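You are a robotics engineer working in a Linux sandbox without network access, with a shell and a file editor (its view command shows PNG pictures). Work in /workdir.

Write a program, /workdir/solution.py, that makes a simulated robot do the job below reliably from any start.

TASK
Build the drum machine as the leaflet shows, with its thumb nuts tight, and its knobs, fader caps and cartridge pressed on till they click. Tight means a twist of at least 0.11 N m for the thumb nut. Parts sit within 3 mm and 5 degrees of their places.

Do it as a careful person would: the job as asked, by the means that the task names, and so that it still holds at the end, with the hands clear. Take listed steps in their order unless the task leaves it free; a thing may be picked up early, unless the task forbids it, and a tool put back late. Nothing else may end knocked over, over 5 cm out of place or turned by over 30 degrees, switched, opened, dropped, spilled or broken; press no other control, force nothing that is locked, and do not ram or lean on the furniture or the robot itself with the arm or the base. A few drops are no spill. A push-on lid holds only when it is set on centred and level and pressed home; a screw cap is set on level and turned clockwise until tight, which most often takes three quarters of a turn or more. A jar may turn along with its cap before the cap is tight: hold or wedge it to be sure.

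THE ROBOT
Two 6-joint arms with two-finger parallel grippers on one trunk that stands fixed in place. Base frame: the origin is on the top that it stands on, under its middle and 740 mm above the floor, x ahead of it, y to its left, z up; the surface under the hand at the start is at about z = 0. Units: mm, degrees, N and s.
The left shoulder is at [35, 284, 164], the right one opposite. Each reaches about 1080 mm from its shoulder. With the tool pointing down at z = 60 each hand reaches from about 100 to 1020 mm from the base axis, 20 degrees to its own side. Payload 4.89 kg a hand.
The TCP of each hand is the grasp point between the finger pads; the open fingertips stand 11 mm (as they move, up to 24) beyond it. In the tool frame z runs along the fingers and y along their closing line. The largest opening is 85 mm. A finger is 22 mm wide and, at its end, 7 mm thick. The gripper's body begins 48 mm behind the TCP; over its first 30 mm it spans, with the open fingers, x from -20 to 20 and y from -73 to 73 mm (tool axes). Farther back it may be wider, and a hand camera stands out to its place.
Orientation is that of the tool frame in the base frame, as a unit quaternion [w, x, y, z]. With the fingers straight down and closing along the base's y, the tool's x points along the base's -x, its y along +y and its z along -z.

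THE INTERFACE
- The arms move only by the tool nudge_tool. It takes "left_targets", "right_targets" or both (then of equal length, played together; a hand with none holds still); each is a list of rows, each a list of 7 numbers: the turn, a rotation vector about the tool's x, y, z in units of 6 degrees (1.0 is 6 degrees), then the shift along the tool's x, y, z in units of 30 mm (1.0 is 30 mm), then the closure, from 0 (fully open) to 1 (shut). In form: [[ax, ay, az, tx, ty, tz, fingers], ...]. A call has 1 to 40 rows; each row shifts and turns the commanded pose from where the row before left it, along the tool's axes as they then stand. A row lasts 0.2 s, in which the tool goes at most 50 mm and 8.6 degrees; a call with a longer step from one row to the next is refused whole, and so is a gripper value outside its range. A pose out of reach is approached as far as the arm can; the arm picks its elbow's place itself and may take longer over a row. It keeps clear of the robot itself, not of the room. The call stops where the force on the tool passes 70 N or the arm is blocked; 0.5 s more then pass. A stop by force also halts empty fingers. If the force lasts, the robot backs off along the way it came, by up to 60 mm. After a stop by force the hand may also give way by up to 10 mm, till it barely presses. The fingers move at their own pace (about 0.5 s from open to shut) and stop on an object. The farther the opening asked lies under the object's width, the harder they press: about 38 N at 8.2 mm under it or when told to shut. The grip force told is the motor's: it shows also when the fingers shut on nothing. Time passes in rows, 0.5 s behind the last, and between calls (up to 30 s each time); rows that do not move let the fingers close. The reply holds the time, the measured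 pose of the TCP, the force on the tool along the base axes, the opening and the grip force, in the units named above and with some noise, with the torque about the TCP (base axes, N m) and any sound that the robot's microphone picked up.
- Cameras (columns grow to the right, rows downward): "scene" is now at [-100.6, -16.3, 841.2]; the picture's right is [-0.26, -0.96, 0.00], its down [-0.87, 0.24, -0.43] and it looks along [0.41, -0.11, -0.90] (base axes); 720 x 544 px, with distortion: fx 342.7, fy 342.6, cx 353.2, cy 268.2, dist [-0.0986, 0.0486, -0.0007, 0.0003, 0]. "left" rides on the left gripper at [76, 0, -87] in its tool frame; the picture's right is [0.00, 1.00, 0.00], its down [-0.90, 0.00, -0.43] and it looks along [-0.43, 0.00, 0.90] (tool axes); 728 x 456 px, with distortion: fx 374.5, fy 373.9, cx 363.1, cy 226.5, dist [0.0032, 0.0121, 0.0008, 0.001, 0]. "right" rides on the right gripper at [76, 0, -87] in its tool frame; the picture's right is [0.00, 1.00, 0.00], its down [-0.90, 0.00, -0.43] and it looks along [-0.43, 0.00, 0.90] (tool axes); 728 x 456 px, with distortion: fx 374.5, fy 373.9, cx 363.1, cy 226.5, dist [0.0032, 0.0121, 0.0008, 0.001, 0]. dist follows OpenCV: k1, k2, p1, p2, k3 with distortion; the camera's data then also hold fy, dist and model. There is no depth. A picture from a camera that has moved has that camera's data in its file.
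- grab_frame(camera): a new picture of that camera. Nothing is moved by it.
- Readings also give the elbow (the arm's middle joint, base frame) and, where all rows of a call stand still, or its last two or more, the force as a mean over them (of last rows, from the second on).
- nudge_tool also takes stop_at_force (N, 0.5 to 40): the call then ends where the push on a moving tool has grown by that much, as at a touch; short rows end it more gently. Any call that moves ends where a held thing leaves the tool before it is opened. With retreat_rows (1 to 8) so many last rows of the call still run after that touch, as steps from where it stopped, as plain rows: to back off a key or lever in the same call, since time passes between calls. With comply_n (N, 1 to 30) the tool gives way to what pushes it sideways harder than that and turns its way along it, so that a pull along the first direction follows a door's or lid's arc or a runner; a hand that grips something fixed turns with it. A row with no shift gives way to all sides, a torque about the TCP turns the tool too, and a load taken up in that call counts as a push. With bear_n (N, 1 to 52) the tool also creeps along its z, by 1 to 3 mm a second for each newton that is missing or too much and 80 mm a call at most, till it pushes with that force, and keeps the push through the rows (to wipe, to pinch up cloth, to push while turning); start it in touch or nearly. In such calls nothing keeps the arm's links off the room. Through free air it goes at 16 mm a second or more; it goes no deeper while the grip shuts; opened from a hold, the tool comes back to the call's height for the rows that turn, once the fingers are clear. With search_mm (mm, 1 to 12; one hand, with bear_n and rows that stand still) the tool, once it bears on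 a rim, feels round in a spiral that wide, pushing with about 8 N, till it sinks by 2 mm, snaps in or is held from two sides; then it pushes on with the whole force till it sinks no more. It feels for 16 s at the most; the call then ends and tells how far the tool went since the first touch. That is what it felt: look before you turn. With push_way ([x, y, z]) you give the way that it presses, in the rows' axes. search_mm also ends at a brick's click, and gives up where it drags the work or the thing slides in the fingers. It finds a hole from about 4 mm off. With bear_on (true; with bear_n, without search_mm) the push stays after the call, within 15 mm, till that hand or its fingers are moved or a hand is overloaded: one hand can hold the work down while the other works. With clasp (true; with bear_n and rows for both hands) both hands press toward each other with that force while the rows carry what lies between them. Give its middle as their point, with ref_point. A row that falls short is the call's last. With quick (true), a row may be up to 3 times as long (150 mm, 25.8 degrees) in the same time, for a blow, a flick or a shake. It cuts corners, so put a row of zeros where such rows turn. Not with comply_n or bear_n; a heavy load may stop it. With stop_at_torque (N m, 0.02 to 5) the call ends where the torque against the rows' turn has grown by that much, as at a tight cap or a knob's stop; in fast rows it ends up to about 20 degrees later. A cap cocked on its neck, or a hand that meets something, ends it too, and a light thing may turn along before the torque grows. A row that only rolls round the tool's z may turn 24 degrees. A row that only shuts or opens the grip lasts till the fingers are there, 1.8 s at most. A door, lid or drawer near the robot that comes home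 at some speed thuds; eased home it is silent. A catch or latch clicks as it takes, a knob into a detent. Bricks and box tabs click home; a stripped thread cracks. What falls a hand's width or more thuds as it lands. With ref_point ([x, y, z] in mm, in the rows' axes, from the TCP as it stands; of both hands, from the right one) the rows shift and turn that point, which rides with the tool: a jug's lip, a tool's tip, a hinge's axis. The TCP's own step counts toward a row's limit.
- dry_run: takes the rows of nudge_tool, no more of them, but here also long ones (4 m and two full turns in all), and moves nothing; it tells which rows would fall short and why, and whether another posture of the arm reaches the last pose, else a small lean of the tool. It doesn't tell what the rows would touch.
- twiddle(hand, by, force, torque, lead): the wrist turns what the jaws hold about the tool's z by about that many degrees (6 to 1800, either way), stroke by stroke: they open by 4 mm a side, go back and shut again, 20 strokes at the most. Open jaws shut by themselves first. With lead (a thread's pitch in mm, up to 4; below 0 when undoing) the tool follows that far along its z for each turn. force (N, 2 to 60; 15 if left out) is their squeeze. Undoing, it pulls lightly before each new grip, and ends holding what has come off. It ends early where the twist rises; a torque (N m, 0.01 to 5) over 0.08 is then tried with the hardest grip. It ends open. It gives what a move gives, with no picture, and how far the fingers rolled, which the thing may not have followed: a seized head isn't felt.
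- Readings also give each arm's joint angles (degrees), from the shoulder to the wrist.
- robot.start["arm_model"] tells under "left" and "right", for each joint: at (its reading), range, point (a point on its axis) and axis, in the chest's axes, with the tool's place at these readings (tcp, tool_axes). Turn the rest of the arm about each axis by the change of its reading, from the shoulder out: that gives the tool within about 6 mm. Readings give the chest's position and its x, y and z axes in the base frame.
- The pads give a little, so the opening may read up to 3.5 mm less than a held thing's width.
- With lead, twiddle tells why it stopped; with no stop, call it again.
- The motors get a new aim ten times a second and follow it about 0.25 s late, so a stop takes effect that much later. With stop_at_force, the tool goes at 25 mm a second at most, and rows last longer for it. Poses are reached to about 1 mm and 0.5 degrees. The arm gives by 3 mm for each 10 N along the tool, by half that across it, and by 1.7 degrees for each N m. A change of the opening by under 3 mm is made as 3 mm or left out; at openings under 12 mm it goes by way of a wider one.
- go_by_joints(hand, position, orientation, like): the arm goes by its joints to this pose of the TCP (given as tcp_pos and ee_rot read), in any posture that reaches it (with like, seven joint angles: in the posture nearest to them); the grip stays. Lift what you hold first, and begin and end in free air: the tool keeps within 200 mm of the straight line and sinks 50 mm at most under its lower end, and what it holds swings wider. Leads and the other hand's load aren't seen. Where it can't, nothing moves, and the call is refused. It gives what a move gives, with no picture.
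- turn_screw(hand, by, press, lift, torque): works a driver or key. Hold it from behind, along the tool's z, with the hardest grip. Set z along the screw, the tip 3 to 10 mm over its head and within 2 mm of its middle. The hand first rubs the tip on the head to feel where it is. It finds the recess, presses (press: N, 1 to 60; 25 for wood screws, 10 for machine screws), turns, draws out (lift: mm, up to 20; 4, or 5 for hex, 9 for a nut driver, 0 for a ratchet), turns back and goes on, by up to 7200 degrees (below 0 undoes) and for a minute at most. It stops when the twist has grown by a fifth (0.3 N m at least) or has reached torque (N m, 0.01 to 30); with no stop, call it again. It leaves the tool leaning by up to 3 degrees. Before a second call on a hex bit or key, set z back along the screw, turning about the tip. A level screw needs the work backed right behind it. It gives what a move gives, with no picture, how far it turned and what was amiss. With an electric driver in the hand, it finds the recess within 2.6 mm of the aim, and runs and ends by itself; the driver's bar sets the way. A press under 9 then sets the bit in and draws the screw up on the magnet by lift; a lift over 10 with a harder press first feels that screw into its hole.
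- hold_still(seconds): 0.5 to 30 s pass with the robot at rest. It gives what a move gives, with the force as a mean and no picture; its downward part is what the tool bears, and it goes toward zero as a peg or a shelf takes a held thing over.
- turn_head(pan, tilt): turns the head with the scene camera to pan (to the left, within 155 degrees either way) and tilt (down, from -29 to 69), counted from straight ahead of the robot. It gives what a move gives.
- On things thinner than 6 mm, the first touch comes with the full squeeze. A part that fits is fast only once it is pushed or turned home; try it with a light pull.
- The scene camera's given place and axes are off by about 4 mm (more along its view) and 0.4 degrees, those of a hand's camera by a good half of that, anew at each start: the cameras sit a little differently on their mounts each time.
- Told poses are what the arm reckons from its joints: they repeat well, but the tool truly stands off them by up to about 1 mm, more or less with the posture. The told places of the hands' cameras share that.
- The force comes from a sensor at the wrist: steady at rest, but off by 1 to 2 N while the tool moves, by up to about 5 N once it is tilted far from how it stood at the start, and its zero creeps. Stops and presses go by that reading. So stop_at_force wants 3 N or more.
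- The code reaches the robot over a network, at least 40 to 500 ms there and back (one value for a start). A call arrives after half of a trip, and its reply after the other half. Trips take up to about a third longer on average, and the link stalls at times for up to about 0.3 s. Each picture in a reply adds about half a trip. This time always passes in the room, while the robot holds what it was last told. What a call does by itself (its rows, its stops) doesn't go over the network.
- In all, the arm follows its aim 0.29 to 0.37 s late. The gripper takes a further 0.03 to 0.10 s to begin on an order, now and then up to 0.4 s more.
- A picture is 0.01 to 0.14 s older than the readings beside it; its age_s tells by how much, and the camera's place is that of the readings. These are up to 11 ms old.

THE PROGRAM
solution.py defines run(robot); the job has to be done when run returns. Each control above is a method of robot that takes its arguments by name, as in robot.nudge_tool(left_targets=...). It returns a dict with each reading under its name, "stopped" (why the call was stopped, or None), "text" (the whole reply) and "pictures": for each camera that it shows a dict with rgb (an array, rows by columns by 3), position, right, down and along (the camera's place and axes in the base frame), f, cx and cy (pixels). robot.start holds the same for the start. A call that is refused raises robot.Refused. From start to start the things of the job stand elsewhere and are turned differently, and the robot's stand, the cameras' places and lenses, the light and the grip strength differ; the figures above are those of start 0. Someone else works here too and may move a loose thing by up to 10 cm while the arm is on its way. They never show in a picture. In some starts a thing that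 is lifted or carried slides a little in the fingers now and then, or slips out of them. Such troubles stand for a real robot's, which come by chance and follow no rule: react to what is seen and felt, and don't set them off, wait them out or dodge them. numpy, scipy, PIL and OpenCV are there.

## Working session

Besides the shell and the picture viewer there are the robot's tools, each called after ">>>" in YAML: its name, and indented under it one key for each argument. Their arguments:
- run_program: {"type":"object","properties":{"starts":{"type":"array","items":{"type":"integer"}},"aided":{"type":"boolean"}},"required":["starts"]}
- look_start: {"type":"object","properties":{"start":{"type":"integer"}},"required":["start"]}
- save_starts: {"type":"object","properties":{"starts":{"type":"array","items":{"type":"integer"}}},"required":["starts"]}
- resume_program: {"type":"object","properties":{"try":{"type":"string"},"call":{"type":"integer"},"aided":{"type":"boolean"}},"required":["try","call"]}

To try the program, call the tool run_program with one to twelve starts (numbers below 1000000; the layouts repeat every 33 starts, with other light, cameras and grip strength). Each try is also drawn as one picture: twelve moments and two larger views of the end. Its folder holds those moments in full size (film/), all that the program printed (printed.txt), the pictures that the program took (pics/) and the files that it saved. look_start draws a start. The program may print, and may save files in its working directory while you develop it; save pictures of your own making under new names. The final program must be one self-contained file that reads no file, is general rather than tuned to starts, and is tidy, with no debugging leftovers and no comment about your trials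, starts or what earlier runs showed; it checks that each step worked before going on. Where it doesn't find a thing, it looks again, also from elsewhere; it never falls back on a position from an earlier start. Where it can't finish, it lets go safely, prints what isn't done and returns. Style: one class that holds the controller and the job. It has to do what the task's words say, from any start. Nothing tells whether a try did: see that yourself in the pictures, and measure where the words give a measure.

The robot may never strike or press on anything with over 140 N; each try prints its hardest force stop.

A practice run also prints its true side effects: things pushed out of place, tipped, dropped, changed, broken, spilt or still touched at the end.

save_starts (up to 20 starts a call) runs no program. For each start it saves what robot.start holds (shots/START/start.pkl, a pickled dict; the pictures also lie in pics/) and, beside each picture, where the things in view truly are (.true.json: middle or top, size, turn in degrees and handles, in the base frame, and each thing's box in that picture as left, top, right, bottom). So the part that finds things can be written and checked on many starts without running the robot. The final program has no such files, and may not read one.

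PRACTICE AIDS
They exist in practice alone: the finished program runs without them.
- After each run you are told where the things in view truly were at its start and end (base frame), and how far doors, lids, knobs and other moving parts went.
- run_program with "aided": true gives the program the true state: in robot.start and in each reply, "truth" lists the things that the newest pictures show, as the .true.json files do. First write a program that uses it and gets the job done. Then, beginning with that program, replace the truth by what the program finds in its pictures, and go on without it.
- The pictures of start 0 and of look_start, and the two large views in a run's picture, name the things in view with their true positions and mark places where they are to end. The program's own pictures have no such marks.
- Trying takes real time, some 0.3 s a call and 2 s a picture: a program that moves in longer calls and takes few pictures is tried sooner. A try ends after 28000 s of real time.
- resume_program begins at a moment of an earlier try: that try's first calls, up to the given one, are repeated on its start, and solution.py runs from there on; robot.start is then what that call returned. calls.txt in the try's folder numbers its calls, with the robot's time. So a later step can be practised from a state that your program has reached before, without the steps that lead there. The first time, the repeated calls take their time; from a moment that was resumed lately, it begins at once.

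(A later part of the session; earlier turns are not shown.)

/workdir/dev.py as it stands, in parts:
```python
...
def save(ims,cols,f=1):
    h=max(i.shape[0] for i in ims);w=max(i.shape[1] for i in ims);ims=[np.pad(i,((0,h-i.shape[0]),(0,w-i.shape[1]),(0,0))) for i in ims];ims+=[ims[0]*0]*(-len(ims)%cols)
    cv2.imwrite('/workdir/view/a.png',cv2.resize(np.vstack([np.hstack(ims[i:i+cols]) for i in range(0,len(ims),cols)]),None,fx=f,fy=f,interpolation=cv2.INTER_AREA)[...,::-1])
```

```bash
cd /workdir && tail -n 3 runs/037_*/printed.txt | cut -c1-200; awk '/^== 9/,/^== 10/' runs/037_start30/log.txt | grep -v ' look' | cut -c1-250; awk '/#544-551/,/#558-564/' runs/037_start30/log.txt | cut -c1-150 | head -8; cat > s1.py <<'E'
from dev import *
ims=[cv2.imread(f'runs/037_start{k}/film.png')[600:,::1,::-1] for k in (23,24,30,32)]
save(ims,1,.9)
E
python3 s1.py
```

```text
==> runs/037_start23/printed.txt <==

==> runs/037_start24/printed.txt <==

==> runs/037_start30/printed.txt <==

==> runs/037_start32/printed.txt <==
== 9 panel #198 t=456 cpu=13
 panel #198 right [ 377.4 -709.9    1.4   -0.     0.1  -34.5] cost 1 [-131.8  -22.    27.8   -4.3   -0.1   88.5]
   .199 nudge l  [159.5, 225.7, 607.5] F [-0.4, -0.9, -0.9] w 0.0  
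   .200 nudge r  [288.9, -169.6, 138.5] F [-0.6, 0.3, 0.2] w 30.1  
   .201 nudge r  [288.9, -169.7, 138.5] F [-0.5, 0.2, 0.2] w 30.1  
   .203 nudge r  [256.9, -654.1, 140.2] F [-0.2, 1.2, 0.3] w 30.1  
   .205 nudge r  [258.4, -655.2, 125.0] F [-0.9, -0.2, -0.1] w 30.1  
   .206 nudge r {'stop_at_force': 6.0} [258.7, -655.4, 33.8] F [0.0, 0.5, 0.5] w 30.1  
   .207 nudge r  [258.7, -655.4, 33.9] F [0.0, 0.4, 0.4] w 30.1  
   .208 nudge r  [259.3, -654.9, 33.8] F [-0.5, 0.2, 0.3] w 30.1  
   .209 nudge r  [258.6, -654.6, 33.5] F [-0.1, 0.1, 0.1] w 30.1  
   .210 nudge r  [258.6, -654.6, 33.5] F [-0.2, 0.5, 0.3] w 14.7  
   .211 nudge r {'stop_at_force': 4.0} [258.9, -654.8, 26.6] F [0.0, -0.4, 1.3] w 14.7 stopped in row 4 (right hand):  changed 
   .212 nudge r  [258.8, -654.6, 26.8] F [0.4, 0.9, 0.5] w 10.4  
   .213 nudge r  [256.2, -653.0, 112.6] F [-0.3, 0.5, -4.0] w 10.4  
  panel in hand #214 (array([-131.8,  -20.8,   27.3,   -3.5,    0.1,   89. ]), array([413. ,  62.7,  85.9,   0.2,  -0.5,  54.8])) [([376.0, -712.0, 104.0], -35.0, 1)]
   .215 nudge r  [276.2, -487.7, 111.8] F [-0.9, -0.9, -3.9] w 10.4  
  panel in hand #216 (array([-131.7,  -20.8,   27.3,   -4. ,   -0.2,   87. ]), array([290.2,  49.6,  83. ,  -0. ,   0.5,  31.3])) [([363.0, -590.0, 101.0], -59.0, 1)]
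   .217 nudge r  [313.6, -314.1, 112.8] F [0.0, -0.1, -1.8] w 10.4  
  panel in hand #218 None [([365.0, -436.0, 76.0], -77.0, 20)]
   .219 nudge r  [312.6, -313.1, 192.6] F [-0.3, 0.0, -3.4] w 10.4  
   .220 nudge r  [312.7, -313.1, 192.6] F [-0.2, 0.3, -3.6] w 10.4  
   .221 nudge r  [256.9, -642.6, 192.5] F [-0.4, 1.1, -3.9] w 10.4  
   .222 nudge r  [256.0, -651.6, 192.0] F [0.2, 1.2, -3.6] w 10.4  
   .223 nudge r {'stop_at_force': 6.16} [258.7, -652.1, 29.0] F [-0.4, 0.4, 1.3] w 10.4 stopped in row 35 (right hand):  change 
   .224 nudge r  [258.7, -652.0, 29.0] F [-0.2, 0.5, 0.1] w 29.6  
   .225 nudge r  [258.6, -652.1, 140.9] F [-0.1, 1.2, -0.1] w 29.6  
  !lay_panel #225 False [412.3  66.1  -0.2   0.5  -0.1  55.2]
 panel #225 right [ 379.3 -711.     0.1    0.3   -0.   -34.6] cost 1 [-131.8  -22.    27.8   -4.3   -0.1   88.5]
   .226 nudge r  [287.7, -167.8, 140.6] F [-0.6, 0.0, -0.2] w 29.6  
   .228 nudge r  [258.8, -654.4, 139.7] F [-0.1, 0.7, 0.0] w 29.6  
  !take_panel FAILED #229
 panel #229 right [ 385.2 -693.7   -0.     0.3   -0.1  -28.1] cost 1 [-131.8   22.    27.8   -4.3    0.1   91.5]
   .230 nudge r  [332.4, -167.0, 140.0] F [-0.3, -0.2, 0.0] w 29.6  
   .232 nudge r  [278.1, -613.2, 140.1] F [0.4, 0.5, 0.0] w 29.6  
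   .234 nudge r  [279.8, -612.8, 125.2] F [0.3, 0.3, 0.5] w 29.6  
   .235 nudge r {'stop_at_force': 6.0} [280.0, -613.5, 34.2] F [-0.9, 0.3, -0.3] w 29.6  
   .236 nudge r  [280.5, -612.5, 34.0] F [-0.6, 0.6, 0.0] w 29.6  
   .237 nudge r  [279.5, -612.9, 34.3] F [-0.3, -0.2, 0.0] w 29.6  
   .238 nudge r  [279.5, -612.9, 34.3] F [-0.3, -0.5, 0.0] w 29.6  
   .239 nudge r  [280.3, -613.4, 34.0] F [-0.4, 0.2, -0.1] w 14.7  
   .240 nudge r {'stop_at_force': 4.0} [280.3, -612.9, 26.8] F [0.0, 0.3, 1.2] w 14.7 stopped in row 4 (right hand):  changed 
   .241 nudge r  [280.1, -612.7, 26.9] F [-0.6, 0.9, 0.6] w 10.4  
   .242 nudge r  [278.8, -611.9, 112.6] F [0.3, 0.2, -2.9] w 10.4  
  panel in hand #243 (array([-131.8,   22.8,   27.5,   -3.5,    0.6,   90.4]), array([393.5,  72.6,  86.3,   0.5,  -0.6,  62.6])) [([385.0, -693.0, 104.0], -27.0, 0)]
   .244 nudge r  [288.0, -471.0, 112.3] F [0.0, 0.4, -2.9] w 10.4  
  panel in hand #245 (array([-131.9,   22.8,   27.4,   -3.8,    0.6,   91.2]), array([283.1,  49.6,  84.5,  -0.1,   0.3,  43.5])) [([362.0, -583.0, 103.0], -46.0, 1)]
   .246 nudge r  [308.5, -309.2, 111.8] F [-0.2, 0.5, -2.9] w 10.4  
  panel in hand #247 (array([-131.8,   22.8,   27.5,   -4.4,    0.7,   94.8]), array([142. ,  16.5,  82.9,   0.2,   0.7,  18.3])) [([329.0, -442.0, 101.0], -72.0, 0)]
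   .248 nudge r  [333.7, -167.5, 112.4] F [-0.2, 0.3, -3.7] w 10.4  
  panel in hand #249 (array([-131.8,   22.9,   27.6,   -4.6,    1.1,   95.5]), array([-0. , -1.4, 84.8,  0.6,  0.1, -0.6])) [([310.0, -300.0, 102.0], -91.0, 1)]
   .250 nudge r  [333.7, -167.3, 112.4] F [-0.1, 0.5, -3.5] w 10.4  
  panel in hand #251 (array([-131.8,   22.9,   27.6,   -4.6,    1. ,   95.5]), array([ 0. , -0.5, 85. ,  0.1,  0.1, -0.1])) [([311.0, -299.0, 103.0], -90.0, 0)]
   .252 nudge r {'stop_at_force': 6.19} [334.0, -167.4, 82.0] F [-0.2, 0.8, -2.8] w 10.4  
   .253 nudge r  [334.1, -167.4, 82.0] F [-0.1, 0.5, -2.5] w 10.4  
   .254 nudge r  [334.1, -167.4, 82.0] F [0.3, 0.5, -2.8] w 10.4  
   .255 nudge r  [334.1, -167.4, 82.0] F [-0.1, 0.4, -2.9] w 10.4  
   .256 nudge r {'stop_at_force': 6.19} [333.8, -166.9, 61.1] F [0.0, 0.0, -2.8] w 10.4 stopped in row 14 (right hand):  change 
  panel in hand #257 (array([-131.8,   22.8,   27.6,   -4.6,    1. ,   95.5]), array([-0.3, -0.2, 33.9, -0.1,  0. , -0.1])) [([312.0, -299.0, 52.0], -90.0, 0)]
   .258 nudge r  [333.9, -167.0, 61.4] F [-0.3, 0.1, 0.4] w 18.9  
   .259 nudge r  [333.7, -167.5, 140.0] F [-0.7, 0.8, -0.4] w 18.9  
  lay_panel #260 True [-0.3 -0.6 33.9 -0.2  0.  -0. ]
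== 10 thumb nut #260 t=618 cpu=25
  !inspect #544-551 orange cartridge [ 319.8 -385.1   45. ] (array([ 318.2, -386.3,   50.7]), 'tilt 63 low 35.0') []
   .552 nudge r  [310.5, -387.2, 139.5] F [-0.2, 1.4, -0.8] w 52.5  
   .553 nudge r  [310.3, -386.8, 114.9] F [0.6, 0.9, -0.4] w 52.5  
   .554 nudge r {'stop_at_force': 6.06} [311.3, -386.4, 75.7] F [0.0, 1.5, -0.7] w 52.0 stopped in row 10 (right hand):  change 
   .555 nudge r {'stop_at_force': 6.06} [311.4, -385.9, 75.1] F [0.3, 2.2, -1.2] w 52.0 stopped in row 2 (right hand):  changed 
   .556 nudge r  [311.5, -386.5, 139.9] F [1.1, 0.9, -1.1] w 52.5  
  !pick_up #556 right False w 52.5 40 cost 71 lean 2 -> 63 goal tilt 0
   .557 nudge r  [250.1, -385.7, 330.2] F [0.6, 0.4, -0.6] w 0.0  
```

View /workdir/view/a.png

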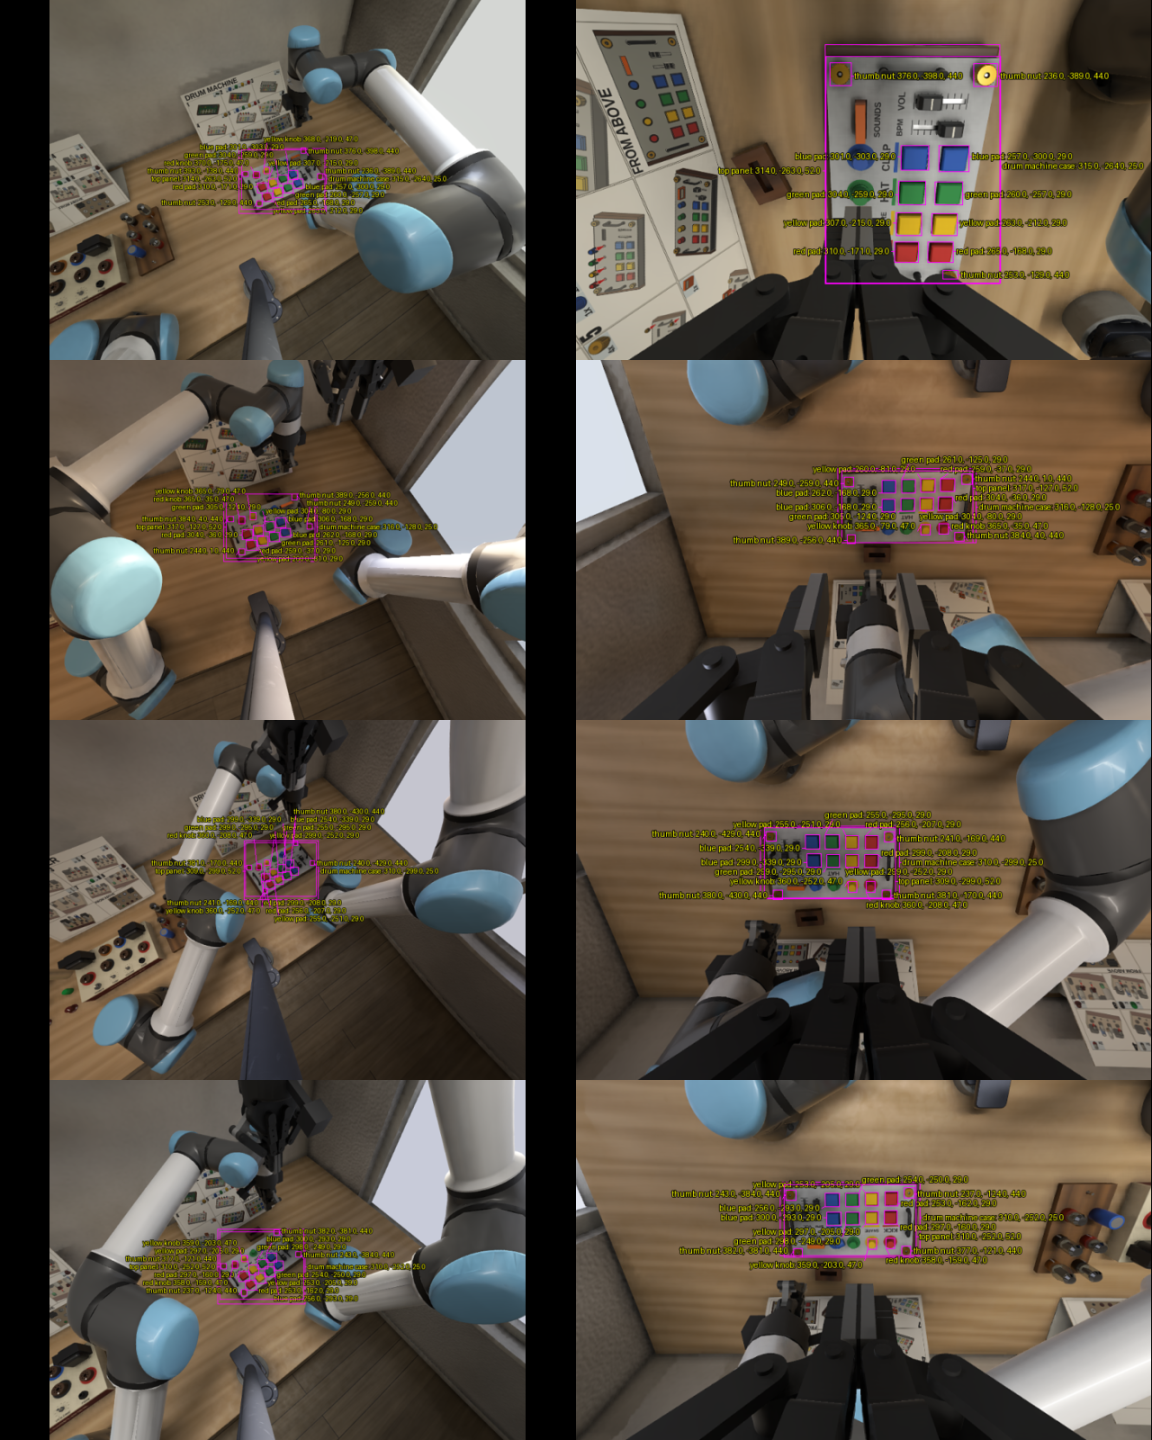

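```bash
cd /workdir && ls && cat build.sh && wc -l src/*.py
```

```text
__pycache__
build.sh
chk.sh
dev.py
dr.py
dry_base.pkl
e.py
e1.py
e2.py
e3.py
e4.py
e5.py
e6.py
e7.py
e8.py
e9.py
ev.pkl
ev.py
fing.pkl
fitlib.py
geo.py
lib0.py
lib1.py
m1.py
m2.py
m3.py
m4.py
m5.py
m6.py
m7.py
m7b.py
mock.py
mounts.pkl
pics
redo.py
runs
s1.py
s2.py
shots
solution.py
src
src_v1
src_v2
src_v3
src_v4
start0
sub.py
t1.py
t10.py
t11.py
t12.py
t13.py
t14.py
t15.py
t16.py
t17.py
t18.py
t19.py
t2.py
t20.py
t21.py
t22.py
t23.py
t24.py
t25.py
t26.py
t27.py
t3.py
t4.py
t5.py
t6.py
t7.py
t8.py
t9.py
view
#!/bin/bash
# build.sh                      -> final
# build.sh dev [run:state|-] [until] [script.py]
cd /workdir
cat src/[a-g]_*.py > solution.py
if [ "$1" = dev ]; then
  cat src/x_debug.py >> solution.py
  echo "VERBOSE=${V:-0};CUT=${CUT:-70};UNTIL=${3:-99}" >> solution.py
  if [ -n "$2" ] && [ "$2" != - ]; then
    f=$(ls runs/${2%%:*}/state_${2##*:}.b64); echo "STATE='$(cat $f)'" >> solution.py
    python3 -c "import pickle,zlib,base64;print('resume','$f',pickle.loads(zlib.decompress(base64.b64decode(open('$f').read())))['n'])"
  else echo "STATE=None" >> solution.py; fi
  [ -n "$4" ] && cat $4 >> solution.py
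fi
python3 -m py_compile solution.py
   171 src/a_geom.py
    60 src/b_body.py
   248 src/c_see.py
   244 src/d_kit.py
   421 src/e_room.py
   326 src/f_robot.py
   430 src/g_job.py
   108 src/x_debug.py
  2008 total
```

```bash
cd /workdir && cat src/a_geom.py src/b_body.py
```

```text
import functools
import itertools
from types import SimpleNamespace

import cv2
import numpy as np
from scipy.ndimage import gaussian_filter1d
from scipy.optimize import least_squares
from scipy.spatial.transform import Rotation


# ---------------------------------------------------------------- poses (4 x 4, mm and degrees)

def shift(x=0.0, y=0.0, z=0.0):
    pose = np.eye(4)
    pose[:3, 3] = x, y, z
    return pose


def turn(x=0.0, y=0.0, z=0.0):
    """The turn by a rotation vector."""
    pose = np.eye(4)
    pose[:3, :3] = cv2.Rodrigues(np.radians([x, y, z], dtype=float))[0]
    return pose


def flat(x, y, yaw, z=0.0):
    return shift(x, y, z) @ turn(z=yaw)


def inverse(pose):
    return np.linalg.inv(pose)


def apply(pose, points):
    return np.asarray(points, float) @ pose[:3, :3].T + pose[:3, 3]


def rotvec(pose):
    return Rotation.from_matrix(pose[:3, :3]).as_rotvec(degrees=True)


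def heading(pose):
    return np.degrees(np.arctan2(pose[1, 0], pose[0, 0]))


def lean(pose):
    """The angle between the pose's z axis and the vertical."""
    return np.degrees(np.arccos(min(1.0, abs(pose[2, 2]))))


def apart(a, b):
    """The distance and the angle between two poses."""
    return np.linalg.norm(a[:3, 3] - b[:3, 3]), np.linalg.norm(rotvec(inverse(a) @ b))


def raised(pose, dz):
    return shift(z=dz) @ pose


def at_height(pose, z):
    return raised(pose, z - pose[2, 3])


def levelled(pose):
    """The nearest pose that stands upright on the table."""
    return flat(*pose[:2, 3], heading(pose))


def unit(v):
    return v / (np.linalg.norm(v, axis=-1, keepdims=True) + 1e-12)


def wrap(angle):
    return (angle + 180.0) % 360.0 - 180.0


DOWN = turn(y=180)


# ---------------------------------------------------------------- the arms
# The left arm mirrors the right one, so all of this is worked out for the right arm.

HANDS = ("right", "left")
ARM_BASE = np.array([60.0, -420.0, 164.0])
UPPER_ARM, FOREARM, WRIST_SIDE, WRIST_LINK, TOOL_LENGTH = 425.0, 392.0, 134.0, 100.0, 242.0
JOINT_RANGE = np.array([[-168, 168], [-93, 110], [12, 162], [-64, 271], [20, 160], [-171, 171]])
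MIRROR = np.diag([1.0, -1.0, 1.0, 1.0])
UP = np.array([0.0, 0.0, 1.0])


def as_right(hand, pose):
    return pose if hand == "right" else MIRROR @ pose @ MIRROR


def arm_links(joints):
    """Points along the right arm, its sideways axis and its tool pose."""
    pan, lift, elbow, pitch, swing, roll = np.radians(joints)
    ahead, side = np.array([np.cos(pan), np.sin(pan), 0]), np.array([-np.sin(pan), np.cos(pan), 0])

    def along(angle):
        return np.sin(angle) * ahead + np.cos(angle) * UP

    bend = ARM_BASE + UPPER_ARM * along(lift)
    wrist = bend + FOREARM * along(lift + elbow)
    link = along(lift + elbow - pitch + np.pi / 2)
    centre = wrist + WRIST_SIDE * side + WRIST_LINK * link
    z = np.sin(swing) * np.cross(side, link) + np.cos(swing) * side
    x = -np.cos(roll) * link - np.sin(roll) * np.cross(z, link)
    tool = np.eye(4)
    tool[:3] = np.column_stack([x, np.cross(z, x), z, centre + TOOL_LENGTH * z])
    return SimpleNamespace(bend=bend, wrist=wrist, link=link, centre=centre, side=side, tool=tool)


def arm_joints(hand, pose):
    """The joint angles (elbow up) that give this tool pose, or None."""
    pose = as_right(hand, pose)
    x, z = pose[:3, 0], pose[:3, 2]
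    centre = pose[:3, 3] - TOOL_LENGTH * z - ARM_BASE
    radius = np.hypot(centre[0], centre[1])
    if radius < WRIST_SIDE + 10:
        return None
    pan = np.arctan2(centre[1], centre[0]) - np.arcsin(WRIST_SIDE / radius)
    ahead, side = np.array([np.cos(pan), np.sin(pan), 0]), np.array([-np.sin(pan), np.cos(pan), 0])
    link = unit(np.cross(z, side))
    wrist = centre - WRIST_LINK * link
    out, up = wrist @ ahead, wrist[2]
    cosine = (out ** 2 + up ** 2 - UPPER_ARM ** 2 - FOREARM ** 2) / (2 * UPPER_ARM * FOREARM)
    if abs(cosine) > 1:
        return None
    elbow = np.arccos(cosine)
    lift = np.arctan2(out, up) - np.arctan2(FOREARM * np.sin(elbow), UPPER_ARM + FOREARM * cosine)
    pitch = lift + elbow + np.arctan2(link[2], link @ ahead)
    roll = np.arctan2(-x @ np.cross(z, link), -x @ link)
    return np.degrees([pan, lift, elbow, pitch, np.arccos(z @ side), roll])


def route(hand, start, end):
    """Tool poses from start to end, even in the joints and in height, or None."""
    first, last = arm_joints(hand, start), arm_joints(hand, end)
    if first is None or last is None:
        return None
    count = int(max(apart(start, end)[0] / 80, np.abs(last - first).max() / 40, abs(last[0] - first[0]) / 10)) + 1
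    return [at_height(as_right(hand, arm_links(first + t * (last - first)).tool),
                      start[2, 3] + t * (end[2, 3] - start[2, 3]))
            for t in np.linspace(0, 1, count + 1)[1:]]


def steps_along(start, poses, step, angle):
    """Poses at most step and angle apart that lead from start through the given ones."""
    steps = []
    for pose in poses:
        way, spin = pose[:3, 3] - start[:3, 3], rotvec(inverse(start) @ pose)
        count = int(max(np.linalg.norm(way) / step, np.linalg.norm(spin) / angle)) + 1
        steps += [shift(*way * t) @ start @ turn(*spin * t) for t in np.linspace(0, 1, count + 1)[1:]]
        start = pose
    return steps


def nearest_on(way, pose):
    return int(np.argmin([sum(apart(stop, pose)) for stop in way]))


def row_between(start, end, opening):
    change = inverse(start) @ end
    return [*map(float, rotvec(change) / 6), *map(float, change[:3, 3] / 30), float(np.clip(1 - opening / 85, 0, 1))]


def tip_reach(opening):
    """How far the fingertips stand beyond the TCP."""
    return np.sqrt(57.0 ** 2 - (opening / 2 - 5.6) ** 2) - 32.4


# ---------------------------------------------------------------- the robot's own bulk, as capsules

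MAST = np.array([[30, 0, 0, -234, 0, 800, 15], [0, 0, 0, 0, 0, 25, 45]], float)
HAND_CAPSULES = np.array([[0, 0, -90, 0, 0, -150, 60], [0, 0, -170, 0, 0, -260, 48], [0, -42, -59, 0, 42, -59, 33],
                          [0, -20, 10, 0, 20, 10, 20], [91, -10, -98, 91, 10, -98, 14]], float)


def capsules(hand, joints):
    """The arm from the hand down to its base: rows of one end, the other end and the radius."""
    arm = arm_links(joints)
    out = np.empty((13, 7))
    out[:5, :6] = apply(arm.tool, HAND_CAPSULES[:, :6].reshape(-1, 3)).reshape(-1, 6)
    out[:5, 6] = HAND_CAPSULES[:, 6]
    out[5:] = [[*arm.centre, *(arm.centre - 96 * arm.link), 66],
               [*(arm.wrist - 30 * arm.side), *(arm.wrist + 134 * arm.side), 50],
               [*arm.bend, *arm.wrist, 50],
               [*arm.bend, *(arm.bend + 125 * arm.side), 82],
               [*(ARM_BASE + 138 * arm.side), *(arm.bend + 138 * arm.side), 80],
               [*ARM_BASE, *(ARM_BASE + 150 * arm.side), 62],
               [*ARM_BASE[:2], 63, *ARM_BASE[:2], 152, 73],
               [*ARM_BASE[:2], 44, *ARM_BASE[:2], 48, 93]]
    return out if hand == "right" else out * [1, -1, 1, 1, -1, 1, 1]


def gap(first, second):
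    """The least distance between two sets of capsules."""
    along = np.linspace(0, 1, 9)[:, None, None, None]
    offsets = first[:, None, :3] + along * (first[:, None, 3:6] - first[:, None, :3]) - second[:, :3]
    axes = second[:, 3:6] - second[:, :3]
    share = np.clip((offsets * axes).sum(-1) / (axes * axes).sum(-1), 0, 1)
    return (np.linalg.norm(offsets - share[..., None] * axes, axis=-1) - first[:, 6:] - second[:, 6]).min()


def own_clearance(hand, pose):
    """The room between the arm and the rest of its own side at this pose; below zero where it cannot go."""
    joints = arm_joints(hand, pose)
    if joints is None or (joints < JOINT_RANGE[:, 0]).any() or (joints > JOINT_RANGE[:, 1]).any():
        return -1000.0
    body = capsules("right", joints)
    return min(gap(body[:7], body[9:]), gap(body[:10], MAST))


def body_at(hand, poses):
    return np.vstack([capsules(hand, arm_joints(hand, pose)) for pose in poses])


def hand_blocks(opening):
    """The fingers and their links as convex blocks in the tool frame."""
    tip, inner = tip_reach(opening), opening / 2

    def layer(half, near, far, z):
        return [(side * half, y, z) for side in (-1, 1) for y in (near, far)]

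    blocks = [layer(11.3, inner, inner + 7.5, tip) + layer(11.3, inner, inner + 8, tip - 38),
              layer(8, inner + 5, inner + 12, tip - 11) + layer(14, inner + 1, inner + 19, tip - 42),
              layer(19.5, inner, inner + 18, tip - 45) + layer(15, inner + 20, inner + 33, tip - 55)
              + layer(19.5, 6, 64 + opening / 10, -85)]
    return [np.array(block) * [1, side, 1] for block in blocks for side in (1, -1)]
```

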